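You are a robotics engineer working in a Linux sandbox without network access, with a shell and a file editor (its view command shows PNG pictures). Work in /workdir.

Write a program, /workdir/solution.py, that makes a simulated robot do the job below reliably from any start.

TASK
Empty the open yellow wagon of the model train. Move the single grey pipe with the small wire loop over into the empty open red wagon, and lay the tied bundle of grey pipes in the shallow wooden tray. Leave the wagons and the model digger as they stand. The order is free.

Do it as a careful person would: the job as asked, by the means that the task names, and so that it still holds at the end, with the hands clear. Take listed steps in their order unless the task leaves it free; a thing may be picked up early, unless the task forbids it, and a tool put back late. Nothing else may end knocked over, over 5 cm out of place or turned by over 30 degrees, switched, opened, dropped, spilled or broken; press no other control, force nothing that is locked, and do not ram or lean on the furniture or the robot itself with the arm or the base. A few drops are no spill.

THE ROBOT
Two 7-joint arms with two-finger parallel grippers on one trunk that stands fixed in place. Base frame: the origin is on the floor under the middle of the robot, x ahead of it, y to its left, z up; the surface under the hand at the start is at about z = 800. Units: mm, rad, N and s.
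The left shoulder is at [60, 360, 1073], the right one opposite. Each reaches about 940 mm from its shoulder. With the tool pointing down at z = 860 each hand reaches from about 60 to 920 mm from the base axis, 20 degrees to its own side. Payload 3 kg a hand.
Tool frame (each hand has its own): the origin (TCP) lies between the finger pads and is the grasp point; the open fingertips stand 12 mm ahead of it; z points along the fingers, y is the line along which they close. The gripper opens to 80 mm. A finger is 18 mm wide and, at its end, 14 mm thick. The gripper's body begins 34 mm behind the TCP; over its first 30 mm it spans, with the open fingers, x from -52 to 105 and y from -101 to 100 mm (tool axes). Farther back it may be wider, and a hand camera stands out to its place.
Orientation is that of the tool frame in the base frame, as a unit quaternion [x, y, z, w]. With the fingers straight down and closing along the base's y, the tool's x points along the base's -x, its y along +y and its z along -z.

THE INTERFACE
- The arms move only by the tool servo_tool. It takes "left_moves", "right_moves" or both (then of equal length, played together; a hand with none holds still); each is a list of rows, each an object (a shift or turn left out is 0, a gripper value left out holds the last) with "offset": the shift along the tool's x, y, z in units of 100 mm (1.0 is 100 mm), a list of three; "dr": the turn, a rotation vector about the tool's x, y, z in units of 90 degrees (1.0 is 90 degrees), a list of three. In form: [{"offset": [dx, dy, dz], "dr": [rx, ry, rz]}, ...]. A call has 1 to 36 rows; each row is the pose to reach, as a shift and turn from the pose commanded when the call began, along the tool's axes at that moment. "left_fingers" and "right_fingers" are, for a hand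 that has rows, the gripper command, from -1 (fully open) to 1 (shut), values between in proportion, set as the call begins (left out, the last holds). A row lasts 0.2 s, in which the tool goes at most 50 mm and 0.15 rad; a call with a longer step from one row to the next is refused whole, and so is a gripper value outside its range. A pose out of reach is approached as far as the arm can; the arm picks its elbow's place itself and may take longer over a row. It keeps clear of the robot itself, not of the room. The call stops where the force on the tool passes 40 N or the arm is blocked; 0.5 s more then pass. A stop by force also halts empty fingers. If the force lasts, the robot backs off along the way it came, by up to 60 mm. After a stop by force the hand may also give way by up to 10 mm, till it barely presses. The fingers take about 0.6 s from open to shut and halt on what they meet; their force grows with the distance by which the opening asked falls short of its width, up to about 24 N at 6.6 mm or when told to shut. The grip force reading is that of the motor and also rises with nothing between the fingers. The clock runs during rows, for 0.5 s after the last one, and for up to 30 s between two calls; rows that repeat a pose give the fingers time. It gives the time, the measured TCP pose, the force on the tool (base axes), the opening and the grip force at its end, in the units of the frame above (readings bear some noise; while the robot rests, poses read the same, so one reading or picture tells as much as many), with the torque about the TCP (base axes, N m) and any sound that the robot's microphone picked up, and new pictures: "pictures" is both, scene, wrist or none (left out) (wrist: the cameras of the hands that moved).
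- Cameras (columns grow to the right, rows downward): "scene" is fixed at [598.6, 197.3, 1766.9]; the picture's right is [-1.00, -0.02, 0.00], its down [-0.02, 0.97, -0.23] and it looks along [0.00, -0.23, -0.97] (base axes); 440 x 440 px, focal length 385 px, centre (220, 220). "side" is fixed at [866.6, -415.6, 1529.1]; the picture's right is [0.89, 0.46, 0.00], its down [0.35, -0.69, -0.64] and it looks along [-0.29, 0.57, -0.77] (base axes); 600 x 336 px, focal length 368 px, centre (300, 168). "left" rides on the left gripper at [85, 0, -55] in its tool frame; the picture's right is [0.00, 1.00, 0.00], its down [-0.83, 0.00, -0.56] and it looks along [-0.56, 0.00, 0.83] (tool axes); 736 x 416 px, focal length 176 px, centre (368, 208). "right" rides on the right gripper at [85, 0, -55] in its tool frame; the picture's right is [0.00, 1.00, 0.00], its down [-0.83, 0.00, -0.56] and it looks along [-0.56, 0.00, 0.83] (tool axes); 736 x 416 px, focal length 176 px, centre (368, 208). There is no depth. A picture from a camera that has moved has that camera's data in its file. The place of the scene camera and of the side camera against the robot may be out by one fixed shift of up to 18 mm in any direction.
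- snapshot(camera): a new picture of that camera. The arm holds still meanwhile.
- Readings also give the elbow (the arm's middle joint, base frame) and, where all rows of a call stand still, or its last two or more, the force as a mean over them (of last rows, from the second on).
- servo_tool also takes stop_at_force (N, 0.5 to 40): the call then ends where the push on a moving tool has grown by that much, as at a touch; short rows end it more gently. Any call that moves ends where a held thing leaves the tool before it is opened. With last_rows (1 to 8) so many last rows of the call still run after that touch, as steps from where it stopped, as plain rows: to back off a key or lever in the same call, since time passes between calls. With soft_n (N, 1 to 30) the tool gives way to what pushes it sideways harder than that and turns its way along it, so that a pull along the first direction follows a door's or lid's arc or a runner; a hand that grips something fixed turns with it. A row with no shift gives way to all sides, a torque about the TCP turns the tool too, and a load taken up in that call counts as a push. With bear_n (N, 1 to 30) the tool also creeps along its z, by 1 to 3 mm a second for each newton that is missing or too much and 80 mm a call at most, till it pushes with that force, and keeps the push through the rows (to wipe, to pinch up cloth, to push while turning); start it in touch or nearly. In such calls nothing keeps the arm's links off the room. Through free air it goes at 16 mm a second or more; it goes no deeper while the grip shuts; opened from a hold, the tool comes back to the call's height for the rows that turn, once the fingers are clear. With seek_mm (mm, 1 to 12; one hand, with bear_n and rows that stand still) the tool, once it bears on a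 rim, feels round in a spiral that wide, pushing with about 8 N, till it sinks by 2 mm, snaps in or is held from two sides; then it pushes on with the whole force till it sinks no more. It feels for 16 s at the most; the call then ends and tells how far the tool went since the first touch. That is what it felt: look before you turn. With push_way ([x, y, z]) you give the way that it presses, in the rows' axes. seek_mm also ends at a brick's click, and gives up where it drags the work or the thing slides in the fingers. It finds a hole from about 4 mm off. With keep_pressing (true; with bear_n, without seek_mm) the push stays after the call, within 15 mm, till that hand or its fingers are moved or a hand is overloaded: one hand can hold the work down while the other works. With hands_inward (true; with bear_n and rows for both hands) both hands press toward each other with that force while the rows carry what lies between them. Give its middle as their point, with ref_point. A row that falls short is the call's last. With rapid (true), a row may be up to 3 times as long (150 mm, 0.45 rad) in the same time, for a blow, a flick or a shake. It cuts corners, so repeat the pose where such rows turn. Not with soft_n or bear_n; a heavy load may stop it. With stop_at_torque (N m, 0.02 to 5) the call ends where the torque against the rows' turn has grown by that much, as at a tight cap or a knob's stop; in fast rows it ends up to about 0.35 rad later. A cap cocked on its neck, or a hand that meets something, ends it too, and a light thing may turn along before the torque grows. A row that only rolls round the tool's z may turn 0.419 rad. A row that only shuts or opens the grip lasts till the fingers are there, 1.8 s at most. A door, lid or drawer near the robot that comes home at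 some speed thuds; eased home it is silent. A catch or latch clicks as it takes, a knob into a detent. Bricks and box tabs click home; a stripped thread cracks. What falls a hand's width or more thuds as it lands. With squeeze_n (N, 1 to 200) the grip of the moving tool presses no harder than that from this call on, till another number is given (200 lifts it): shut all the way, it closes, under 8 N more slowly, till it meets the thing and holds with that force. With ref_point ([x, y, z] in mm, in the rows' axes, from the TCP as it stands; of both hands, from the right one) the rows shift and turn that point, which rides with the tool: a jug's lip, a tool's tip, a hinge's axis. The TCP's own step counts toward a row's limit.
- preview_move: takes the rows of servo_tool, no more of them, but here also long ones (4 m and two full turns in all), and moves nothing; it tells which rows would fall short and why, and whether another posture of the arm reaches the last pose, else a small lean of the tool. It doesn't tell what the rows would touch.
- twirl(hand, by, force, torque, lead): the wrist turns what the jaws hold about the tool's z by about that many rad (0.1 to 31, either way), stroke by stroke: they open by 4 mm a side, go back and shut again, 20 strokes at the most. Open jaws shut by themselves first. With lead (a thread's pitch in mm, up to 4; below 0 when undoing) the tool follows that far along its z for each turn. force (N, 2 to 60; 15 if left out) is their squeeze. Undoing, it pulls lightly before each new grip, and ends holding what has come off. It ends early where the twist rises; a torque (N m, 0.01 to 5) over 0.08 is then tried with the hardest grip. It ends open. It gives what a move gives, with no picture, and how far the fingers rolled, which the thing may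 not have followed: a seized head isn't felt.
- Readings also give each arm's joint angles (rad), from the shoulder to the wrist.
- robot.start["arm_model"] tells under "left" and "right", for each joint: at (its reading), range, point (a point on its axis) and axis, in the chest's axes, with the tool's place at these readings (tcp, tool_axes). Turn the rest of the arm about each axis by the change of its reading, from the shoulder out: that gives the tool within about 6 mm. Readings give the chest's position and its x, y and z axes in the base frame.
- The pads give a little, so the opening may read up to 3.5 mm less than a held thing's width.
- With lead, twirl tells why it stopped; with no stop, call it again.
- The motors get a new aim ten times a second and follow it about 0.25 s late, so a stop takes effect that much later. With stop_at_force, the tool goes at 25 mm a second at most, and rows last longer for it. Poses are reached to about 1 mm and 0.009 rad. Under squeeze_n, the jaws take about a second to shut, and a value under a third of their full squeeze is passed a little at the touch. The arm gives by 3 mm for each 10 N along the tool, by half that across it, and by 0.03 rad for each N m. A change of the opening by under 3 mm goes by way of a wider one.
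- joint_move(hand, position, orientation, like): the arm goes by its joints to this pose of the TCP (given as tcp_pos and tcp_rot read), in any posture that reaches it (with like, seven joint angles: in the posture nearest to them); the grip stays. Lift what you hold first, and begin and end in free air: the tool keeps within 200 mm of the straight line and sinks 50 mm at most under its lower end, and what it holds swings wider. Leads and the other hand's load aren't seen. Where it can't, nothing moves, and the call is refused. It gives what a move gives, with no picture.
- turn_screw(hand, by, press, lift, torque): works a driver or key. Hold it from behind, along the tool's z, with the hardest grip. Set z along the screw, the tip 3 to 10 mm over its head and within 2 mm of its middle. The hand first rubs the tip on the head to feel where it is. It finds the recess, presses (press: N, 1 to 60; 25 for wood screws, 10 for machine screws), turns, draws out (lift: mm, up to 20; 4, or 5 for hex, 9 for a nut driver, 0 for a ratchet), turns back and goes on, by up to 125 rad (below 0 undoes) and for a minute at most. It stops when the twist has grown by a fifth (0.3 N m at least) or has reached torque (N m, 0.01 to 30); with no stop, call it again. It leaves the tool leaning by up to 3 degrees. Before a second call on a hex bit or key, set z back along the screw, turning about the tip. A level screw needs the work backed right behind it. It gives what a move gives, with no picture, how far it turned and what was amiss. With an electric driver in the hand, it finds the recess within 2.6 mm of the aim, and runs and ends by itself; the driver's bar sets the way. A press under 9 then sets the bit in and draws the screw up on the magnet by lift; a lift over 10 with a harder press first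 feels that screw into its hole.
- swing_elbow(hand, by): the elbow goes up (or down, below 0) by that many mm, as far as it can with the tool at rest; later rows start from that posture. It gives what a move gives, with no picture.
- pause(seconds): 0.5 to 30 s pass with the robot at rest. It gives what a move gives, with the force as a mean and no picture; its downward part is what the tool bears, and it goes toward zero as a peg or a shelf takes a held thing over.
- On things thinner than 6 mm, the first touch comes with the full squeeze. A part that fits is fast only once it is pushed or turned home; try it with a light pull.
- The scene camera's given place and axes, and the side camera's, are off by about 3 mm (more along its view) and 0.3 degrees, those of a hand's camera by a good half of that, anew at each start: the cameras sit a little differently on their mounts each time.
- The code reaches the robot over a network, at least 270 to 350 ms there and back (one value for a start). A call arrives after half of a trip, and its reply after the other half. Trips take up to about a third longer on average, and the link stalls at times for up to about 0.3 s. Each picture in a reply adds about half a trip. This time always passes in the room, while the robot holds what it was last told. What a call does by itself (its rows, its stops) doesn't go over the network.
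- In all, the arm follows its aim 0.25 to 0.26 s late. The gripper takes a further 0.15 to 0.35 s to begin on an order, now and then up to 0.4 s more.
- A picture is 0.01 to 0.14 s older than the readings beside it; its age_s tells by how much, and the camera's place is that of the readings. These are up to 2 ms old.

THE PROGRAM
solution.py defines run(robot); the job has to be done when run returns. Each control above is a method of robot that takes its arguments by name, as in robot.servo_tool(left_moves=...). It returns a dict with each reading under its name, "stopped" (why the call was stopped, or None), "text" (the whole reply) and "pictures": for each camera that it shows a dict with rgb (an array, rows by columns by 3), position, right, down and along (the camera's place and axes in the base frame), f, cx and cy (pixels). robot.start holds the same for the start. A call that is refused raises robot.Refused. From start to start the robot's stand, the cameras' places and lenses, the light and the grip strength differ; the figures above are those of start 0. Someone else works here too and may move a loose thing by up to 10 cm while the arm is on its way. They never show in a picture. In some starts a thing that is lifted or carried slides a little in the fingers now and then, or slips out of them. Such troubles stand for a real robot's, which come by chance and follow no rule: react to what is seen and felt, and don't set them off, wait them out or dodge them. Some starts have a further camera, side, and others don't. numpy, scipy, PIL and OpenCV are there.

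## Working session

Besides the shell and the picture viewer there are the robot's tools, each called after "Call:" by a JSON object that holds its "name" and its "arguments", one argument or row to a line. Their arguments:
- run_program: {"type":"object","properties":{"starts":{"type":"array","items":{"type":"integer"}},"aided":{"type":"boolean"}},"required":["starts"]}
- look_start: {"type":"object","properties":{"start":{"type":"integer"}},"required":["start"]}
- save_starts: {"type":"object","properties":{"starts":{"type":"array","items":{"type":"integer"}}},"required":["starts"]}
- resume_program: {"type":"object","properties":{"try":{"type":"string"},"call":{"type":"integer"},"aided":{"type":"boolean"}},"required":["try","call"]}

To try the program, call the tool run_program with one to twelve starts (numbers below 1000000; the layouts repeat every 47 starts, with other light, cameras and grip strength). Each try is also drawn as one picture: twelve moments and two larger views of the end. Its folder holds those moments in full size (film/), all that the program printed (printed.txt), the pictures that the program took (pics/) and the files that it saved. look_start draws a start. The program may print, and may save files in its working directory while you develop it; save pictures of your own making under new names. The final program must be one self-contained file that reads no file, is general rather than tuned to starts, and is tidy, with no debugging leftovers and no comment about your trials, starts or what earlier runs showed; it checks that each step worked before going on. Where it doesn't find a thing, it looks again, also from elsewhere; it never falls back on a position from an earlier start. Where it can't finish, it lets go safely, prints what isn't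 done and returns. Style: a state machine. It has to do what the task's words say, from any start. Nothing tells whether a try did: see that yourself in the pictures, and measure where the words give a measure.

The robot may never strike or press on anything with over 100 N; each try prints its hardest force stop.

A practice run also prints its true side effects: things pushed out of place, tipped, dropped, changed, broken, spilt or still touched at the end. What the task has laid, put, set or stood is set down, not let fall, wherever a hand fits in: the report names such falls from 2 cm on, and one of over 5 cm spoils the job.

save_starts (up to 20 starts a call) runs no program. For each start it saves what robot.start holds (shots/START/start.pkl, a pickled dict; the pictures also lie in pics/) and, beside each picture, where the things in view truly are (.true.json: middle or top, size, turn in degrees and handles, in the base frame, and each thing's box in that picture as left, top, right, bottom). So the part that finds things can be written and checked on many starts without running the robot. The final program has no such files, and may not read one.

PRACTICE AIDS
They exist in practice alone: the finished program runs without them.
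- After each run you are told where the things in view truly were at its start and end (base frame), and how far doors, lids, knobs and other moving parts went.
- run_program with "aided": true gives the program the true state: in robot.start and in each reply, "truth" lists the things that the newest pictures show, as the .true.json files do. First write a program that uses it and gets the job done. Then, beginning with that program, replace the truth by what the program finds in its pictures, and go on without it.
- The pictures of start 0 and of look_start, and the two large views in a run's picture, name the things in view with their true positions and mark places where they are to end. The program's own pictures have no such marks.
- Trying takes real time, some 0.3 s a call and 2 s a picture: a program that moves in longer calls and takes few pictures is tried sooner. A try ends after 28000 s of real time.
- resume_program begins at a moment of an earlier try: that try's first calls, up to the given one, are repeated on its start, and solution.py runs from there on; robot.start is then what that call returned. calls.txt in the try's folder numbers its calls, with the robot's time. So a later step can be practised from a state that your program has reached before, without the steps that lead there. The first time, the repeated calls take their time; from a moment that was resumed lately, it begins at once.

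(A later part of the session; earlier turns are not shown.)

View /workdir/dev/m0.png

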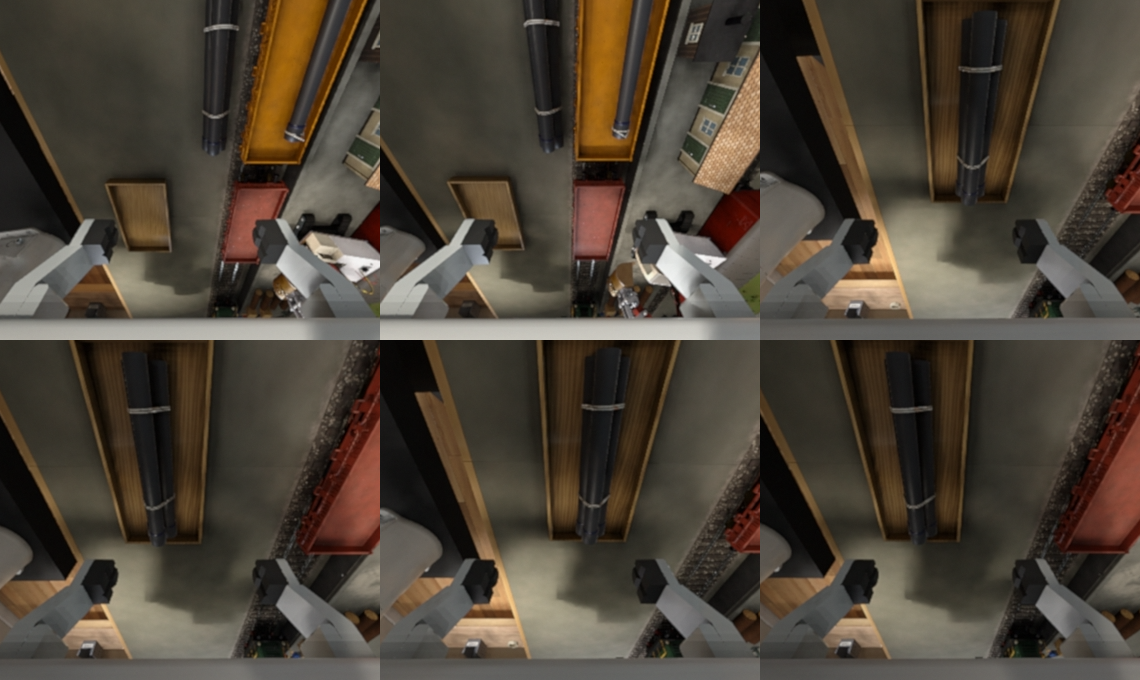

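```bash
cd /workdir/dev && wc -l p1.py p2.py && cat p1.py
```

```text
  396 p1.py
  556 p2.py
  952 total
"""Empty the yellow wagon: the tied bundle goes into the tray, the looped pipe into the red wagon.

The left hand does the work and looks with its own camera. Wagons, tray, pipe and bundle are found
by fitting their shapes to the pictures; whatever else stands near the track is measured by stereo
and kept clear of. Lengths are in mm, angles in degrees, poses are 4 x 4 matrices in the base frame.
"""
import itertools
from collections import namedtuple

import cv2
import numpy as np
from numpy.linalg import inv, norm
from scipy.spatial import cKDTree
from scipy.spatial.transform import Rotation

TABLE = 800.0
RADIUS = 10.0
SOCKET = 11.5


# ---------------------------------------------------------------- geometry

def frame(origin=(0, 0, 0), yaw=0.0, pitch=0.0, roll=0.0):
    pose = np.eye(4)
    pose[:3, :3] = Rotation.from_euler("ZYX", [yaw, pitch, roll], degrees=True).as_matrix()
    pose[:3, 3] = origin
    return pose


def angles(pose):
    """Yaw, pitch and roll."""
    return Rotation.from_matrix(pose[:3, :3]).as_euler("ZYX", degrees=True)


def apply(pose, points):
    return np.asarray(points, float) @ pose[:3, :3].T + pose[:3, 3]


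def shifted(pose, by):
    return frame(by) @ pose


def between(start, end, step, turn=7.0):
    """Even steps from one pose to another, the last of them being the end."""
    twist = Rotation.from_matrix(start[:3, :3].T @ end[:3, :3]).as_rotvec()
    shift = end[:3, 3] - start[:3, 3]
    count = int(max(norm(shift) / step, np.degrees(norm(twist)) / turn)) + 1
    poses = []
    for part in np.arange(1, count + 1) / count:
        pose = shifted(start, shift * part)
        pose[:3, :3] = start[:3, :3] @ Rotation.from_rotvec(twist * part).as_matrix()
        poses.append(pose)
    return poses


def hand_down(point, heading, lean=0.0):
    """The tool pointing down, its camera on the side of the heading, leaning to that side."""
    return frame(point, heading, lean, 180)


def toward_camera(pose):
    """A long thing's pose with x turned to the end on which the left hand carries its camera easily."""
    return pose if (angles(pose)[0] - 45) % 360 < 180 else pose @ frame(yaw=180)


def level(pose):
    return frame(pose[:3, 3], angles(pose)[0])


def grid(xs, ys, zs):
    return np.array(list(itertools.product(xs, ys, zs)), float)


def unit(vectors):
    return vectors / np.maximum(norm(vectors, axis=-1, keepdims=True), 1e-9)


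def ramp(values, zero, one):
    return np.clip((values - zero) / (one - zero), 0, 1)


def tool_pose(reply, hand="left"):
    pose = frame(reply[hand + "_tcp_pos"])
    pose[:3, :3] = Rotation.from_quat(reply[hand + "_tcp_rot"]).as_matrix()
    return pose


# ---------------------------------------------------------------- pictures

class View:
    """A picture of the left hand's camera, as colour maps that can be read at points in space."""

    def __init__(self, reply, calibration=None):
        picture = reply["pictures"]["left"]
        self.tool, self.opening = tool_pose(reply), reply["left_opening"]
        self.place = np.array(picture["position"], float)
        self.axes = np.array([picture[name] for name in ("right", "down", "along")], float)
        self.focal = picture["f"]
        self.centre = np.array([picture["cx"], picture["cy"]]) - 0.5
        rgb = cv2.GaussianBlur(picture["rgb"].astype(np.float32), (0, 0), 0.7) + 4
        self.maps = {"rgb": rgb}
        self.calibration = cast, column = calibration or (self.colour_cast(), self.finger_column())
        pads = apply(self.tool, (7, 0, 4))
        error = (self.pixels(pads)[0] - column) * ((pads - self.place) @ self.axes[2]) / self.focal
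        self.place += self.axes[0] * error
        rgb /= cast
        red, green, blue = np.log(rgb).transpose(2, 0, 1)
        warm, ruddy = green - blue, red - green
        self.maps.update(
            blue=blue.copy(),
            grey=ramp(np.maximum(warm, ruddy), 0.2, -0.02),
            yellow=ramp(warm, 0.3, 1.0) * ramp(ruddy, 0.15, 0.3),
            red=ramp(ruddy - warm, 0.05, 0.3),
            wood=ramp(warm + ruddy, 0.35, 0.65) * ramp(warm, 1.0, 0.8) * ramp(warm - ruddy, -0.1, 0.05))
        hidden = self.hand_outline(rgb.shape[:2])
        for values in self.maps.values():
            values[hidden] = np.nan

    def colour_cast(self):
        """Read off the hand's white body along the picture's lower edge."""
        body = self.maps["rgb"][-45:-5, 150:-150].reshape(-1, 3)
        logs = np.log(body[body.max(1) <= np.median(body.max(1))])
        return np.exp(np.median(logs - logs.mean(1, keepdims=True), axis=0))

    def finger_column(self):
        """The column about which the two fingers mirror; it shows how the camera sits on its mount."""
        pad = grid([7], np.arange(-4, 20, 0.25) + self.opening / 2, range(-8, 16)).reshape(-1, 24, 3)
        offsets = np.arange(-8, 8.1, 0.25)
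        points = np.array([[pad * [1, side, 1] + [0, offset, 0] for side in (-1, 1)] for offset in offsets])
        edges = np.abs(np.diff(np.log(self.read("rgb", apply(self.tool, points)) + 6), axis=2)).mean(-1)
        edges = edges.reshape(len(offsets), 2, -1)
        edges = unit(edges - edges.mean(-1, keepdims=True))
        offset = offsets[(edges[:, 0] * edges[:, 1]).sum(-1).argmax()]
        return self.pixels(apply(self.tool, (7, offset, 4)))[0]

    def hand_outline(self, shape):
        pad = grid((-8, 7), (1, 14), (12, -5))
        shank = np.r_[grid((-8, 7), (8, 14), (0,)), grid((-10, 11), (13, 27), (-34,))]
        parts = [(part + [0, self.opening / 2, 0]) * [1, side, 1] for part in (pad, shank) for side in (-1, 1)]
        mask = np.zeros(shape, np.uint8)
        for part in parts:
            hull = cv2.convexHull(self.pixels(apply(self.tool, part)).round().astype(np.int32))
            cv2.fillConvexPoly(mask, hull, 1)
        mask[int(self.pixels(apply(self.tool, (16, 0, -34)))[1]):] = 1
        return cv2.dilate(mask, np.ones((3, 3), np.uint8)) > 0

    def pixels(self, points):
        seen = (points - self.place) @ self.axes.T
        return seen[..., :2] * (self.focal / np.maximum(seen[..., 2:], 1.0)) + self.centre

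    def read(self, name, points):
        """A map's values at points (n, ..., 3); NaN where the camera does not see."""
        pixels = self.pixels(points).astype(np.float32).reshape(len(points), -1, 2)
        values = cv2.remap(self.maps[name], pixels, None, cv2.INTER_LINEAR, borderValue=(np.nan,) * 3)
        return values.reshape(points.shape[:-1] + values.shape[2:])

    def read_on(self, name, poses, points):
        """The same for points (n or 1, ..., 3) that are given in the axes of n poses."""
        placed = points.reshape(len(points), -1, 3) @ poses[:, :3, :3].transpose(0, 2, 1) + poses[:, None, :3, 3]
        return self.read(name, placed.reshape((len(poses),) + points.shape[1:]))

    def eye(self, poses):
        """The camera's place in the axes of each pose."""
        return np.einsum("nji,nj->ni", poses[:, :3, :3], self.place - poses[:, :3, 3])


# ---------------------------------------------------------------- shapes

class Box:
    """An open box of one colour. Its origin is the middle of its bed; x runs along it."""

    def __init__(self, name, colour, size, wall, bed, rim, foot, seen):
        self.name, self.colour, self.size = name, colour, np.array(size, float)
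        self.inside = self.size / 2 - wall
        self.bed, self.rim, self.foot, self.seen = bed, rim, foot, seen
        run = np.linspace(-0.9, 0.9, 14)
        sides = [(run, 0 * run + s) for s in (-1, 1)] + [(0 * run + s, run) for s in (-1, 1)]
        self.outline = np.concatenate([np.c_[x, y] for x, y in sides]) * self.size / 2
        self.outward = np.repeat([[0, -1], [0, 1], [-1, 0], [1, 0]], len(run), axis=0)
        (length, width), (x, y) = self.size / 2, self.inside
        self.walls = np.r_[grid(np.arange(-length, length, 4), (-width, -y, y, width), (rim, rim - 8)),
                           grid((-length, -x, x, length), np.arange(-width, width, 4), (rim, rim - 8))]

    def score(self, view, poses):
        """How sharply the colour ends along the box's outline."""
        facing = ((view.eye(poses)[:, None, :2] - self.outline) * self.outward).sum(2) > 0
        gaps = np.array([[-1.0], [1.0]]) * [1.5, 4.0, 8.0]
        points = np.empty((len(poses), len(self.outline), 2, 3, 3))
        points[..., :2] = self.outline[:, None, None] + self.outward[:, None, None] * gaps[..., None]
        points[..., 2] = np.where(facing, self.foot, self.rim)[..., None, None]
        values = view.read_on(self.colour, poses, points)
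        return np.nan_to_num(values[:, :, 0] - values[:, :, 1]).mean((1, 2))


class Load:
    """Parallel grey pipes with white wire or string round them.

    The origin is the middle of the top pipe's axis; x runs to the end with the sockets.
    """

    colour = "grey"

    def __init__(self, name, size, centres, ties, tie_radius, tie_weight, rest, opening, seen):
        self.name, self.size, self.centres = name, np.array(size, float), np.array(centres, float)
        self.tie_weight, self.rest, self.opening, self.seen = tie_weight, rest, opening, seen
        self.round = len(centres) == 1
        self.stations = [x for x in np.linspace(-95, 72, 40 // (1 + len(centres))) if np.abs(x - np.array(ties)).min() > 6]
        turns = np.radians(np.arange(0, 360, 30))
        circle = np.c_[0 * turns, np.sin(turns), np.cos(turns)]
        self.radial = np.tile(circle, (2, 1))
        self.facing = np.repeat([[-1.0, 0, 0], [1.0, 0, 0]], len(circle), axis=0)
        self.rims = size[0] / 2 * self.facing + self.radial * np.repeat([[RADIUS], [SOCKET]], len(circle), axis=0)
        self.skins = np.array([(grid(np.linspace(-0.5, 0.5, 29) * size[0], [y], [z])[:, None] + RADIUS * circle)
                               for y, z in centres]).reshape(len(centres), -1, 3)
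        normals = np.r_[circle, circle[:1]][:, 1:]
        hull = self.centres[(normals @ self.centres.T).argmax(1)] + tie_radius * normals
        run = np.r_[0, np.cumsum(norm(np.diff(hull, axis=0), axis=1))]
        even = np.linspace(0, run[-1], 30, endpoint=False)
        self.ring = np.c_[np.interp(even, run, hull[:, 0]), np.interp(even, run, hull[:, 1])]
        self.ring_normals = (np.roll(self.ring, -1, 0) - np.roll(self.ring, 1, 0))[:, ::-1] * [-1, 1]
        self.ties = np.zeros((1, len(self.ring), len(ties), 3, 3))
        self.ties[..., 0] = np.array(ties)[:, None] + [0, -6, 6]
        self.ties[..., 1:] = self.ring[:, None, None]

    def score(self, view, poses):
        eye = view.eye(poses)
        facing = ((eye[:, None, 1:] - self.ring) * self.ring_normals).sum(-1) > 0
        blue = view.read_on("blue", poses, self.ties)
        white = np.nan_to_num(np.clip(blue[..., 0] - blue[..., 1:].max(-1), 0, 1)).mean(-1)
        return (0.75 * edge_evidence(view, poses, *self.sides(eye)) + 0.25 * edge_evidence(view, poses, *self.ends(eye))
                + self.tie_weight * (white * facing).sum(1) / np.maximum(facing.sum(1), 1))

    def sides(self, eye):
        """The lines along which each pipe turns away from the eye: points, outward, outline, visible."""
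        to_eye = eye[:, None, 1:] - self.centres
        sine = np.minimum(RADIUS / norm(to_eye, axis=-1, keepdims=True), 1)[:, :, None]
        toward = unit(to_eye)[:, :, None]
        normal = sine * toward + np.sqrt(1 - sine ** 2) * toward[..., ::-1] * [[-1, 1], [1, -1]]
        limb = (self.centres[:, None] + RADIUS * normal).reshape(len(eye), -1, 2)
        ray, others = unit(limb - eye[:, None, 1:])[:, :, None], self.centres - limb[:, :, None]
        crossed = np.abs(others[..., 0] * ray[..., 1] - others[..., 1] * ray[..., 0]) < RADIUS - 0.5
        covered = (crossed & ((others * ray).sum(-1) < 0)).any(-1)
        points = np.zeros(limb.shape[:2] + (len(self.stations), 3))
        outward = np.zeros_like(points)
        points[..., 0], points[..., 1:] = self.stations, limb[:, :, None]
        outward[..., 1:] = normal.reshape(len(eye), -1, 1, 2)
        flags = [np.repeat(flag, len(self.stations), axis=1) for flag in (~crossed.any(-1), ~covered)]
        return [points.reshape(len(eye), -1, 3), outward.reshape(len(eye), -1, 3)] + flags

    def ends(self, eye):
        """The same for the arcs that close the outline at both ends."""
        sight = eye[:, None] - self.rims
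        outline = ((sight * self.radial).sum(-1) > 0) != ((sight * self.facing).sum(-1) > 0)
        outward = unit(np.cross(np.cross(self.radial, self.facing), sight))
        outward *= np.sign((outward * (self.radial + self.facing)).sum(-1, keepdims=True))
        return np.broadcast_to(self.rims, sight.shape), outward, outline, outline


def edge_evidence(view, poses, points, outward, outline, visible):
    """How well a grey thing's edges show: a step in colour, with grey inside and less grey outside."""
    pixel = norm(points - view.eye(poses)[:, None], axis=-1, keepdims=True) / view.focal
    rgb = view.read_on("rgb", poses, points[:, :, None] + (outward * pixel)[:, :, None] * [[-1], [1]])
    step = np.nan_to_num(norm(rgb[:, :, 0] - rgb[:, :, 1], axis=-1) / (rgb.mean((2, 3)) + 15))
    gaps = np.array([[-1.5], [-4.0], [-7.5], [1.5], [4.0], [7.5]])
    grey = view.read_on("grey", poses, points[:, :, None] + outward[:, :, None] * gaps)
    contrast = np.nan_to_num(grey[..., :3] - grey[..., 3:]).mean(-1)
    evidence = 0.4 * np.log1p(3 * step) * np.nan_to_num(grey[..., 1]) * visible + contrast * outline
    return evidence.sum(1) / np.maximum(visible.sum(1), 1)


YELLOW = Box("yellow wagon", "yellow", (250, 94), wall=4, bed=52, rim=11, foot=-13, seen=0.32)
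RED = Box("red wagon", "red", (250, 94), wall=4, bed=52, rim=11, foot=-13, seen=0.4)
TRAY = Box("wooden tray", "wood", (250, 124), wall=6, bed=3, rim=17, foot=-3, seen=0.45)
BOXES = (YELLOW, RED, TRAY)
PIPE = Load("looped pipe", (200, 20), [(0, 0)], ties=[88], tie_radius=12, tie_weight=0.3,
            rest=frame((0, 0, 10.5), pitch=-0.6), opening=30, seen=0.55)
BUNDLE = Load("tied bundle", (208, 43), [(0, 0), (-11.5, -18.5), (11.5, -18.5)], ties=[-66.5, 37], tie_radius=11,
              tie_weight=0.6, rest=frame((0, 0, 30), pitch=-1.2), opening=36, seen=0.7)


# ---------------------------------------------------------------- finding things

def refine(model, views, pose, spread, rounds=16, count=120, pivot=0.0):
    """Shift and turn a shape (spread: along, then about its x, y, z) till it fits best: score, pose."""
    random = np.random.default_rng(0)
    mean, cover = np.zeros(6), np.eye(6)
    for _ in range(rounds):
        steps = random.multivariate_normal(mean, cover, count)
        steps[0] = mean
        moves = np.tile(np.eye(4), (count, 1, 1))
        moves[:, :3, 3] = (steps * spread)[:, :3]
        moves[:, :3, :3] = Rotation.from_rotvec((steps * spread)[:, 3:], degrees=True).as_matrix()
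        poses = pose @ frame((pivot, 0, 0)) @ moves @ frame((-pivot, 0, 0))
        scores = np.mean([model.score(view, poses) for view in views], axis=0)
        best = np.argsort(-scores)[:count // 7]
        cover = 0.5 * cover + 0.5 * (steps[best] - mean).T @ (steps[best] - mean) / len(best)
        mean = steps[best].mean(0)
    return scores[best[0]], poses[best[0]]


def likely_places(model, views, height, centre, reach, count, cell=4.0):
    """Where on a level plane a patch of a shape's colour and size stands out most: x, y and yaw."""
    run = np.arange(-reach - 140, reach + 141, cell)
    plane = np.dstack([*np.meshgrid(centre[0] + run, centre[1] + run), np.full((len(run),) * 2, height)])
    colour = np.ma.masked_invalid([view.read(model.colour, plane) for view in views]).mean(0)
    colour = colour.filled(0.5 if model.colour == "grey" else 0).astype(np.float32)
    x, y = np.meshgrid(*[np.arange(-140, 141, cell)] * 2)
    yaws, answers = np.arange(-90, 90, 5), []
    for yaw in np.radians(yaws):
        beyond = np.maximum(np.abs(x * np.cos(yaw) + y * np.sin(yaw)) - model.size[0] / 2,
                            np.abs(y * np.cos(yaw) - x * np.sin(yaw)) - model.size[1] / 2)
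        inner, outer = (beyond < 0) & (beyond > -24), (beyond > 2) & (beyond < 14)
        answers.append(cv2.filter2D(colour, -1, inner / inner.sum() - outer / outer.sum()))
    answer = np.where(norm(plane[..., :2] - centre[:2], axis=-1) <= reach, np.max(answers, axis=0), -1)
    places = []
    for _ in range(count):
        best = np.unravel_index(answer.argmax(), answer.shape)
        places.append((*plane[best][:2], yaws[np.argmax([a[best] for a in answers])]))
        answer[norm(plane - plane[best], axis=-1) < 35] = -1
    return places


def find_box(box, views, centre, reach, count):
    """Fits of a box round a point, the best first."""
    bed = TABLE + box.bed
    fits = [refine(box, views, frame((x, y, bed), yaw), (6, 6, 0, 0, 0, 2.5))
            for x, y, yaw in likely_places(box, views, bed + box.rim / 2, centre, reach, count)]
    return sorted(fits, key=lambda fit: -fit[0])


def find_load(model, views, centre, reach, count):
    """Fits of the pipe or the bundle round a point, on the table, on a wagon or between the two; the best first."""
    fits, roll = [], 0 if model.round else 8
    for ground in TABLE + np.array([3, 30, 55]):
        top = ground + model.rest[2, 3]
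        for x, y, yaw in likely_places(model, views, (ground + RADIUS + top) / 2, centre, reach, count):
            fits += [refine(model, views, frame((x, y, top), yaw + flip), (8, 7, 8, roll, 3, 3), rounds=9)
                     for flip in (0, 180)]
    fits.sort(key=lambda fit: -fit[0])
    fits = [refine(model, views, pose, (6, 3, 5, roll, 2.5, 1.5)) for _, pose in fits[:3 * count]]
    return sorted(fits, key=lambda fit: -fit[0])


def loop_lying(views, pose):
    """If the pipe's loop lies on its side, the sense (1 or -1) in which the pipe has rolled about its x; else 0."""
    rolls = np.arange(-108, 109, 6)
    trials = itertools.product(rolls, range(84, 93, 2), (-1, 0, 1))
    poses = np.array([pose @ frame((along, aside, 0), roll=roll) for roll, along, aside in trials])
    tip, feet = np.array([0, 0, 28.5]), np.array([[0, -11.0, 5], [0, 11.0, 5]])
    wires = tip + (feet - tip)[:, None] * np.linspace(0.05, 0.55, 9)[:, None]
    white = []
    for view in views:
        sight = wires - view.eye(poses)[:, None, None]
        across = unit(np.cross((feet - tip)[:, None], sight)) * norm(sight, axis=-1, keepdims=True) / view.focal
        blue = view.read_on("blue", poses, wires[:, :, None] + across[:, :, :, None] * [[0], [-2], [2]])
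        white.append(np.nan_to_num(ramp(blue[..., 0] - blue[..., 1:].max(-1), 0, 0.15)))
    shown = np.mean(white, axis=(0, 2, 3)).reshape(len(rolls), -1).max(1)
    standing, lying = shown * (np.abs(rolls) <= 42), shown * (np.abs(rolls) >= 60)
    return np.sign(rolls[lying.argmax()]) if lying.max() > 0.85 * standing.max() + 0.04 else 0


def sag(view, pose, along):
    """By how much the held pipe's far end hangs: the gleam on its top runs smoothly up to that end."""
    drops = np.arange(16, -5, -0.25)
    poses = np.array([pose @ frame((along, 0, 0), pitch=-drop) for drop in drops])
    top = np.array([[(-88 - along, y, np.sqrt(RADIUS ** 2 - y ** 2)) for y in np.linspace(-5, 5, 5)]])
    shade = np.log(view.read_on("rgb", poses, top))
    smooth = np.abs(shade[6:] + shade[:-6] - 2 * shade[3:-3]).mean((1, 2)) < 0.3
    return 0.0 if smooth.all() else max(drops[3 + smooth.argmin()], 0.0)


def standing_things(views):
    """Points on whatever stands above the wagons' rims, from a row of pictures matched with their neighbours."""
    depths = 1 / np.linspace(1 / 170, 1 / 560, 90)
    rows, columns = np.mgrid[120:350, 168:568]
    clouds = []
    for before, middle, after in zip(views, views[1:], views[2:]):
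        rays = np.dstack([(np.dstack([columns, rows]) - middle.centre) / middle.focal, np.ones(rows.shape)])
        rays = rays @ middle.axes
        own = np.log(middle.maps["rgb"][rows, columns])
        costs = np.empty((2, len(depths)) + rows.shape, np.float32)
        for (side, other), (k, depth) in itertools.product(enumerate((before, after)), enumerate(depths)):
            unlike = np.abs(np.log(other.read("rgb", middle.place + rays * depth)) - own).mean(2)
            costs[side, k] = cv2.blur(np.fmin(unlike, 0.4), (5, 5))
        cost = costs.mean(0)
        best = cost.argmin(0)
        rival = np.where(np.abs(np.arange(len(depths))[:, None, None] - best) > 5, cost, 1).min(0)
        sure = (np.ptp(costs.argmin(1), axis=0) <= 4) & (cost.min(0) < 0.9 * rival - 0.006)
        sure &= (best > 0) & (best < len(depths) - 1)
        cloud = (middle.place + rays * depths[best][..., None])[sure]
        clouds.append(cloud[cloud[:, 2] > TABLE + 68])
    points = np.concatenate(clouds)
    points = points[sum(cKDTree(cloud).query(points)[0] < 5 for cloud in clouds) >= 2]
    points = points[cKDTree(points).query_ball_point(points, 8, return_length=True) >= 20]
    points = np.unique((points / 4).round(), axis=0) * 4
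    return points[cKDTree(points).query_ball_point(points, 16, return_length=True) >= 24]
```

```bash
cd /workdir/dev && sed -n 1,480p p2.py
```

```text
# ---------------------------------------------------------------- planning

# The hand as boxes (low corner, high corner) in the tool frame, mirrored in y.
FINGER = np.array([[(-9, 0, -5), (9, 14, 12)], [(-10, 5, -20), (11, 21, -5)], [(-10, 10, -34), (11, 27, -20)]], float)
BODY = np.array([[(-32, -101, -103), (32, 101, -34)], [(-52, -16, -85), (-32, 16, -42)],
                 [(32, -65, -95), (105, 65, -34)], [(-52, -90, -400), (52, 90, -103)]], float)
CORNERS = np.concatenate([grid(*part.T) for part in BODY])
SHOULDER, REACH = np.array([60.0, 360.0, 1073.0]), 790.0
TOO_TIGHT = 0.7
HOVER = 45.0
HEADROOM = 22.0

# along: where on the load; hold: the tool in the load's axes; way: the tool's poses from hovering to gripping;
# spot: where the load is to lie, in the axes of its goal.
Grasp = namedtuple("Grasp", "along hold way spot")


class Trouble(Exception):
    """A step cannot be made or did not go as planned."""


def gap(parts, points):
    """The least distance from some points to parts of the hand; below 0 inside."""
    points = np.c_[points[:, 0], np.abs(points[:, 1]), points[:, 2]]
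    beyond = np.maximum(parts[:, None, 0] - points, points - parts[:, None, 1])
    return (norm(np.maximum(beyond, 0), axis=-1) + np.minimum(beyond.max(-1), 0)).min(initial=99)


def tightness(tool, opening, obstacles):
    """0 where the hand keeps its distance from all obstacles (points, for fingers, for body), 1 where it touches."""
    fingers, worst = FINGER + [0, opening / 2, 0], 0.0
    for points, finger_gap, body_gap in obstacles:
        near = apply(inv(tool), points[norm(points[:, :2] - tool[:2, 3], axis=1) < 200])
        worst = max(worst, 1 - gap(fingers, near) / finger_gap, 1 - gap(BODY, near) / body_gap)
    return worst


def tip_depth(lean):
    """How far under the TCP the lowest edge of the fingertips is."""
    return 12 * np.cos(np.radians(lean)) + 9 * np.sin(np.radians(lean))


class Scene:
    """What is known of the table: the poses of boxes and loads, and points on everything else."""

    def __init__(self):
        self.poses, self.cloud = {}, np.empty((0, 3))
        self.height_error = {}

    def away(self):
        """The level direction across the track, away from the robot."""
        red, yellow = self.poses[RED][:3, 3], self.poses[YELLOW][:3, 3]
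        across = unit(np.cross((0, 0, 1), yellow - red))
        return across * np.sign(across @ red)

    def past_track(self, points):
        return (points - self.poses[RED][:3, 3]) @ self.away()

    def set_cloud(self, points):
        """Keep what is not cargo. Only near sides are seen, so what hangs in the air goes on behind and above."""
        points = points[self.past_track(points) > -60]
        for wagon in (YELLOW, RED):
            local = apply(inv(self.poses[wagon]), points)
            points = points[(np.abs(local[:, :2]) > wagon.size / 2 + 18).any(1) | (local[:, 2] > 60)]
        hanging, away = points[points[:, 2] > TABLE + 140], self.away()
        points = np.concatenate([points] + [hanging + away * far + (0, 0, up)
                                            for far in range(0, 90, 14) for up in range(-14, 90, 14)])
        self.cloud = points[np.unique((points / 8).round(), axis=0, return_index=True)[1]]

    def allows(self, tool):
        """The hand stays within its reach and does not go behind the train."""
        return norm(apply(tool, (0, 0, -200)) - SHOULDER) < REACH and self.past_track(tool[:3, 3]) < 50

    def could_lie(self, load, pose):
        """A load is not under a wagon's bed or behind the train, and the single pipe is not one of the bundle's."""
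        skin = apply(pose, load.skins.reshape(-1, 3))
        for wagon in (YELLOW, RED):
            local = apply(inv(self.poses[wagon]), skin)
            if ((np.abs(local[:, :2]) < wagon.inside - 6).all(1) & (local[:, 2] < -12)).any():
                return False
        if load is PIPE and (np.abs(apply(inv(self.poses[BUNDLE]), pose[:3, 3])[:2]) < (110, 28)).all():
            return False
        return self.past_track(pose[:3, 3]) < 50 and skin[:, 2].min() > TABLE - 15

    def walls(self):
        return np.concatenate([apply(self.poses[box], box.walls) for box in BOXES])

    def skin(self, load):
        return apply(self.poses[load], load.skins.reshape(-1, 3))

    def lies_in(self, load, box, pose):
        """Whether a load at this pose lies on the box's bed and not on a rim."""
        local = inv(self.poses[box]) @ pose
        spare = (box.inside - np.abs(apply(local, load.skins.reshape(-1, 3))[:, :2])).min()
        _, pitch, roll = angles(local) - angles(load.rest)
        flat = abs(pitch) < (4 if spare > 5 else 2) and abs(roll) < 9
        return spare > -5 and flat and abs(local[2, 3] - load.rest[2, 3]) < 9

    def set_load(self, load, pose):
        """Note a measured load. In a box its height is known, which also tells the camera's error in height."""
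        self.poses[load] = shifted(pose, (0, 0, -self.height_error.get(load, 0)))
        for box in BOXES:
            if self.lies_in(load, box, self.poses[load]):
                self.poses[load] = frame((*pose[:2, 3], TABLE + box.bed), angles(pose)[0]) @ load.rest
                self.height_error.setdefault(load, pose[2, 3] - self.poses[load][2, 3])

    def free_air(self):
        """Obstacles for moves that are to touch nothing."""
        low = [self.walls()] + [self.skin(load) for load in (PIPE, BUNDLE) if load in self.poses]
        return [(self.cloud, 28, 28), (np.concatenate(low), 20, 20)]

    def close_by(self, load, pose):
        """Obstacles for a hand at a load that lies at this pose."""
        lowest = apply(pose, load.skins.reshape(-1, 3))[:, 2].min()
        ground = apply(level(pose), grid(np.arange(-110, 190, 8), np.arange(-104, 105, 8), [lowest - pose[2, 3]]))
        under = apply(pose, load.skins[1:].reshape(-1, 3))
        return [(self.cloud, 14, 14), (self.walls(), 6, 12), (ground, 1.5, 8), (under, 1.5, 8)]


def plan_looks(scene, pose):
    """Two poses of the open hand from which to see a place. If there is no room above it, one gives way
    toward its end and the other toward its side."""
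    pose, obstacles, looks = level(toward_camera(pose)), scene.free_air(), []
    far = 38 * np.sign(pose[:3, 1] @ scene.away() or 1)
    shifts = grid(np.arange(0, 211, 15), np.arange(-180, 181, 15), [0])
    for aside, weights in ((far, (1, 2, 0)), (-far, (2, 1, 0))):
        for shift in shifts[norm(shifts * weights, axis=1).argsort()]:
            tool = pose @ hand_down(shift + (0, aside, 135), 0)
            apart = all(norm(tool[:3, 3] - other[:3, 3]) > 60 for other in looks)
            if apart and scene.allows(tool) and tightness(tool, 80, obstacles) == 0:
                looks.append(tool)
                break
        else:
            raise Trouble("there is no room to look")
    return looks


def plan_route(scene, start, end, opening):
    """Waypoints for the empty hand: straight if there is room, else round by the side or from above."""
    shifts = [(0, 0, 60), (-100, 0, 0), (-200, 0, 40), start[:3, 0] * 90 + (0, 0, 50), end[:3, 0] * 90 + (0, 0, 50)]
    routes = [[end]] + [[shifted(pose, by) for pose in corners] + [end]
                        for by in shifts for corners in ([start], [end], [start, end])]
    obstacles = scene.free_air()
    limit = max(0.5, tightness(start, opening, obstacles), tightness(end, opening, obstacles)) + 0.15
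    least, best = np.inf, None
    for route in routes:
        poses = [pose for leg in zip([start] + route, route) for pose in between(*leg, 15)]
        if len(poses) < least and all(scene.allows(pose) for pose in route):
            tight = np.array([tightness(pose, opening, obstacles) for pose in poses])
            if tight.max() < limit and len(poses) + 60 * tight @ tight < least:
                least, best = len(poses) + 60 * tight @ tight, route
    if best is None:
        raise Trouble("there is no clear way for the hand")
    return best


def plan_grasp(scene, load, goal, avoid):
    """The plainest grip on the top pipe that leaves the hand room both where the load lies and at its goal.

    A pipe that lies too near a wall for a finger is first pushed off it, with the fingertips just over the rim.
    """
    pose, bed = toward_camera(scene.poses[load]), toward_camera(scene.poses[goal])
    here = scene.close_by(load, pose)
    rest = frame((0, 0, load.rest[2, 3]))
    there = scene.close_by(load, bed @ rest)
    spots = [frame((along, aside, 0)) @ rest for along in (0, 6, 11) for aside in (0, -8, 8)]

    def holds():
        for along, lean, roll, depth in itertools.product((0, 20, -20, 40, -40, 60, 70, 78, 84), (0, 7, 14),
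                                                          (0, -6, 6, -12, 12, -18, 18), (6, 7.5)):
            awkward = abs(along) / (40 if load.round else 15) + 2 * (along > 80)
            awkward += lean / 40 + abs(roll) / 2 + 2 * (depth - 6)
            awkward += 2 * sum(abs(along - other) < 15 for other in avoid)
            yield awkward, along, lean, depth, frame(roll=roll) @ hand_down((along, 0, depth), 0, lean)

    def laying(hold, spot):
        tight = max(tightness(shifted(bed @ spot @ hold, (0, 0, rise)), load.opening, there) for rise in (0, 30))
        return tight, norm(spot[:2, 3]) / 40

    def taking(hold, rise, push):
        grip = pose @ frame((0, push, 0)) @ hold
        way = [pose @ frame((0, 0, height)) @ hold for height in (HOVER, rise + 8)]
        if push:
            play = np.sign(push) * (load.opening / 2 - RADIUS - 1)
            way += [pose @ frame((0, aside, rise)) @ hold for aside in (0, push + play)]
        checked = [(shifted(tool, (0, 0, 4.5)), load.opening) for tool in way] + [(grip, load.opening), (grip, 0)]
        return max(tightness(tool, opening, here) for tool, opening in checked), abs(push) / 20, way + [grip]

    def cost(option):
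        return np.inf if option[0] > TOO_TIGHT else 20 * option[0] ** 2 + option[1]

    least, best = np.inf, None
    for awkward, along, lean, depth, hold in sorted(holds(), key=lambda option: option[0]):
        if awkward >= least:
            break
        lay = min((laying(hold, spot) + (spot,) for spot in spots), key=cost)
        if awkward + cost(lay) >= least:
            continue
        rise = YELLOW.rim + 1.6 + tip_depth(lean) - RADIUS - depth
        take = min((taking(hold, rise, push) for push in (range(-28, 29, 4) if load.round else [0])), key=cost)
        if awkward + cost(lay) + cost(take) < least:
            least, best = awkward + cost(lay) + cost(take), Grasp(along, hold, take[2], lay[2])
    return best


def plan_carry(scene, load, start, spot, grasp):
    """The load's poses from where it is to above its spot, each with the height of what lies under it.

    It stays low, so that it cannot fall far, and comes in from the camera's side. A load that is held
    off its middle rides with its far end raised.
    """
    tilt = frame(pitch=4 * grasp.along / 70)
    ahead = np.clip(apply(inv(spot), start[:3, 3])[0], 0, 150)
    walls, routes = scene.walls(), []
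    for aside in (0, -30, 30, -90, 90):
        corners = [start, level(start) @ tilt, spot @ frame((ahead, aside, 0)) @ tilt, spot]
        poses = [start] + [pose for leg in zip(corners, corners[1:]) for pose in between(*leg, 22)]
        below = [walls[(np.abs(apply(inv(level(pose)), walls)[:, :2]) < load.size / 2 + 25).all(1), 2] for pose in poses]
        grounds = [heights.max(initial=TABLE + TRAY.bed + TRAY.rim) for heights in below]
        route = [(pose, max(grounds[max(k - 1, 0):k + 2])) for k, pose in enumerate(poses)]
        tools = [carrying_pose(load, pose, ground, grasp.hold) for pose, ground in route]
        tight = sum(tightness(tool, 20, [(scene.cloud, 14, 14)]) ** 2 for tool in tools)
        routes.append((abs(aside) / 30 + 20 * tight, route))
    return min(routes, key=lambda option: option[0])[1]


def carrying_pose(load, pose, ground, hold):
    """The tool's pose that keeps the load and the hand just clear over the ground."""
    lowest = np.r_[apply(pose, load.skins.reshape(-1, 3)), apply(pose @ hold, CORNERS)][:, 2].min()
    return shifted(pose @ hold, (0, 0, ground + HEADROOM - lowest))


# ---------------------------------------------------------------- the arm

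class Arm:
    def __init__(self, robot):
        self.robot, self.reply, self.calibration = robot, robot.start, None

    @property
    def pose(self):
        return tool_pose(self.reply)

    @property
    def opening(self):
        return self.reply["left_opening"]

    @property
    def holding(self):
        return 14 < self.opening < 26 and self.reply["left_finger_force"] > 3

    def move(self, way, step=40.0, opening=None, wait=1, hand="left", **options):
        """Go through some poses; False if the move was cut short."""
        poses = [pose for leg in zip([tool_pose(self.reply, hand)] + way, way) for pose in between(*leg, step)]
        poses = np.array(poses + poses[-1:] * wait)
        if opening is not None:
            options[hand + "_fingers"] = 1 - opening / 40
        for first in range(0, len(poses), 36):
            options[hand + "_moves"] = [
                {"offset": (move[:3, 3] / 100).tolist(),
                 "dr": (Rotation.from_matrix(move[:3, :3]).as_rotvec(degrees=True) / 90).tolist()}
                for move in inv(tool_pose(self.reply, hand)) @ poses[first:first + 36]]
            self.reply = self.robot.servo_tool(**options)
            if self.reply["stopped"]:
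                return False
        return True

    def go(self, way, hand="left", **options):
        """The same, for moves that have to arrive."""
        done = self.move(way, hand=hand, **options)
        if not done or norm(tool_pose(self.reply, hand)[:3, 3] - way[-1][:3, 3]) > 12:
            raise Trouble(f"the {hand} hand did not get where it was sent")

    def ease(self, pose):
        """Go to a pose exactly, feeling the way; False at a touch."""
        for part in (0, 0.4, 0.4):
            if not self.move([shifted(pose, part * (self.pose - pose)[:3, 3])], step=10, stop_at_force=3):
                return False
            if (np.abs(apply(inv(pose), self.pose[:3, 3])) < (3, 0.5, 0.7)).all():
                break
        return True

    def set_opening(self, opening):
        self.move([self.pose], opening=opening, wait=4)

    def look(self):
        self.move([self.pose], wait=0, pictures="wrist")
        view = View(self.reply, self.calibration)
        self.calibration = view.calibration
        return view


# ---------------------------------------------------------------- the job

HIGH = TABLE + 300
STATIONS = [(450, 150), (450, -50), (520, 350), (400, -200), (350, 300)]
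MOST_TROUBLES = 10
MOST_GRASPS = 10
MOST_ROLLINGS = 5


class Job:
    """The state machine: each state is a method that returns the next one, or None at the end."""

    def __init__(self, robot):
        self.robot, self.arm, self.scene = robot, Arm(robot), Scene()
        self.goals = {BUNDLE: TRAY, PIPE: RED}
        self.open = list(self.goals)
        self.grasps = dict.fromkeys(self.goals, 0)
        self.troubles = self.surveys = self.rollings = 0
        self.load = self.goal = self.grasp = self.hold = self.doubted = None
        self.guesses, self.avoid, self.route = [], [], []
        self.searches = self.looks = self.roll = 0

    def run(self):
        state = self.park
        while state:
            try:
                state = state()
            except (Trouble, self.robot.Refused) as trouble:
                print(f"Trouble: {trouble}.")
                self.troubles += 1
                state = self.recover if self.troubles <= MOST_TROUBLES + 2 else None
        for load in self.open:
            print(f"Not done: the {load.name} is not known to lie in the {self.goals[load].name}.")

    def give_up(self, reason):
        """Leave the present load as it is and go on with the other."""
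        print(f"Not done: the {self.load.name}; {reason}.")
        self.open.remove(self.load)
        del self.goals[self.load]
        return self.choose

    def travel(self, end, opening=80):
        self.arm.go(plan_route(self.scene, self.arm.pose, end, max(opening, self.arm.opening)), opening=opening)

    def look_from_station(self, number):
        station = hand_down((*STATIONS[number % len(STATIONS)], HIGH), 180)
        if len(self.scene.cloud):
            self.travel(station)
        else:
            self.arm.go([shifted(self.arm.pose, (0, 0, max(HIGH - self.arm.pose[2, 3], 0))), station], opening=80)
        return self.arm.look()

    def inspect(self, pose):
        """Two close views of a place; the boxes there are measured anew."""
        views = []
        for tool in sorted(plan_looks(self.scene, pose), key=lambda tool: norm(tool[:3, 3] - self.arm.pose[:3, 3])):
            self.travel(tool)
            views.append(self.arm.look())
        for box in BOXES:
            if norm(self.scene.poses[box][:2, 3] - pose[:2, 3]) < 200:
                self.track(box, views, gain=0)
        return views

    def track(self, box, views, gain):
        """Fit a box again round its last place; True if it was found somewhere else."""
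        known = self.scene.poses[box]
        score, pose = refine(box, views, known, (3, 2, 0, 0, 0, 0.7))
        other_score, other = find_box(box, views, known[:3, 3], 130, 2)[0]
        moved = other_score > max(score + 0.1, 0.25)
        if moved or (score > 0.25 and not gain):
            self.scene.poses[box] = other if moved else pose
        return norm(self.scene.poses[box][:2, 3] - known[:2, 3]) > 10

    def fits(self, views, centre, reach, count):
        """The possible fits of the present load, the best first."""
        return [fit for fit in find_load(self.load, views, centre, reach, count) if self.scene.could_lie(self.load, fit[1])]

    def park(self):
        """Take the right hand out of the way."""
        aside = tool_pose(self.arm.reply, "right")[1, 3]
        self.arm.go([hand_down((400, y, HIGH), 180) for y in (aside, -480)], hand="right")
        return self.survey

    def survey(self):
        """Find the wagons and the tray, from as many stations as it takes."""
        views = []
        for number in range(len(STATIONS)):
            views.append(self.look_from_station(number + self.surveys))
            for box in BOXES:
                score, pose = find_box(box, views[-1:], views[-1].tool[:3, 3] + (100, -50, 0), 480, 4)[0]
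                if box not in self.scene.poses and score > box.seen:
                    self.scene.poses[box] = pose
            if all(box in self.scene.poses for box in BOXES):
                return self.scan
        print("Not found:", ", ".join(box.name for box in BOXES if box not in self.scene.poses))
        return None

    def scan(self):
        """Pass along the train and measure what stands round it and hangs over it."""
        red, yellow = self.scene.poses[RED][:3, 3], self.scene.poses[YELLOW][:3, 3]
        back = -self.scene.away()
        heading, views = np.degrees(np.arctan2(back[1], back[0])), []
        for point in np.linspace(red, yellow, 7) + back * (190 + 15 * (self.surveys % 2)) + (0, 0, 208):
            self.travel(hand_down(point, heading, 25))
            views.append(self.arm.look())
        self.surveys += 1
        self.scene.set_cloud(standing_things(views))
        return self.choose

    def choose(self):
        """Take up the first load that is not known to be in place."""
        if not self.open:
            return self.withdraw
        self.load, self.goal = self.open[0], self.goals[self.open[0]]
        if not self.grasps[self.load]:
            self.inspect(self.scene.poses[self.goal])
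        self.guesses = [self.scene.poses.get(self.load, self.scene.poses[YELLOW])]
        self.searches = self.looks = 0
        return self.locate

    def locate(self):
        """Measure the load from close by and decide what it needs."""
        if not self.guesses:
            return self.search
        load, scene, guess = self.load, self.scene, self.guesses.pop(0)
        views = self.inspect(guess)
        fits = self.fits(views, guess[:3, 3], 140, 2)
        if not fits or fits[0][0] < load.seen:
            return self.locate
        scene.set_load(load, fits[0][1])
        self.looks += 1
        off = inv(toward_camera(guess)) @ toward_camera(scene.poses[load])
        if self.looks < 3 and (norm(off[:2, 3]) > 45 or abs(angles(off)[0]) > 20):
            self.guesses.insert(0, scene.poses[load])
            return self.locate
        if not scene.lies_in(load, self.goal, scene.poses[load]):
            return self.approach
        self.roll = loop_lying(views, fits[0][1]) if load.round else 0
        if self.roll:
            return self.stand_loop_up if self.rollings < MOST_ROLLINGS else self.give_up("its loop lies on its side")
        self.open.remove(load)
        return self.choose

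    def search(self):
        """Look for the load from afar and note the likeliest places."""
        if self.searches >= len(STATIONS):
            return self.give_up("it was not found")
        views = [self.look_from_station(self.searches + k) for k in (0, 1)]
        self.searches += 1
        centre = np.mean([self.scene.poses[box][:3, 3] for box in BOXES], axis=0)
        for _, pose in self.fits(views, centre, 420, 4):
            if len(self.guesses) < 2 and all(norm(pose[:2, 3] - other[:2, 3]) > 80 for other in self.guesses):
                self.guesses.append(pose)
        return self.locate

    def approach(self):
        """Hover over the load and see that it still lies as measured."""
        if self.grasps[self.load] >= MOST_GRASPS:
            return self.give_up("too many attempts failed")
        self.grasps[self.load] += 1
        self.open += [load for load in self.goals if load not in self.open]
        self.grasp = plan_grasp(self.scene, self.load, self.goal, self.avoid)
        if self.grasp is None:
            return self.scan if self.surveys < 3 else self.give_up("the hand has no room to grip it")
        self.travel(self.grasp.way[0], self.load.opening)
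        known, doubted = self.scene.poses[self.load], self.doubted
        measured_twice = doubted is not None and norm(known[:3, 3] - doubted[:3, 3]) < 4
        self.doubted = None if measured_twice or self.unmoved() else known
        return self.grip if self.doubted is None else self.choose

    def unmoved(self):
        known = self.scene.poses[self.load]
        score, pose = refine(self.load, [self.arm.look()], known, (6, 4, 0, 0, 0, 1.5))
        return score > 0.7 * self.load.seen and (np.abs(apply(inv(known), pose[:3, 3])[:2]) < (20, 3)).all()

    def grip(self):
        """Sink round the pipe, feeling for anything in the way, and shut the fingers."""
        arrived = all(self.arm.ease(pose) for pose in self.grasp.way[1:])
        if arrived or norm(self.arm.pose[:3, 3] - self.grasp.way[-1][:3, 3]) < 3:
            self.arm.set_opening(0)
        if not self.arm.holding or self.arm.opening > 2 * RADIUS + 1.2:
            self.avoid.append(self.grasp.along)
            raise Trouble(f"the fingers did not get round the {self.load.name} alone")
        self.avoid, self.hold = [], self.grasp.hold
        self.plan_way()
        return self.carry
```

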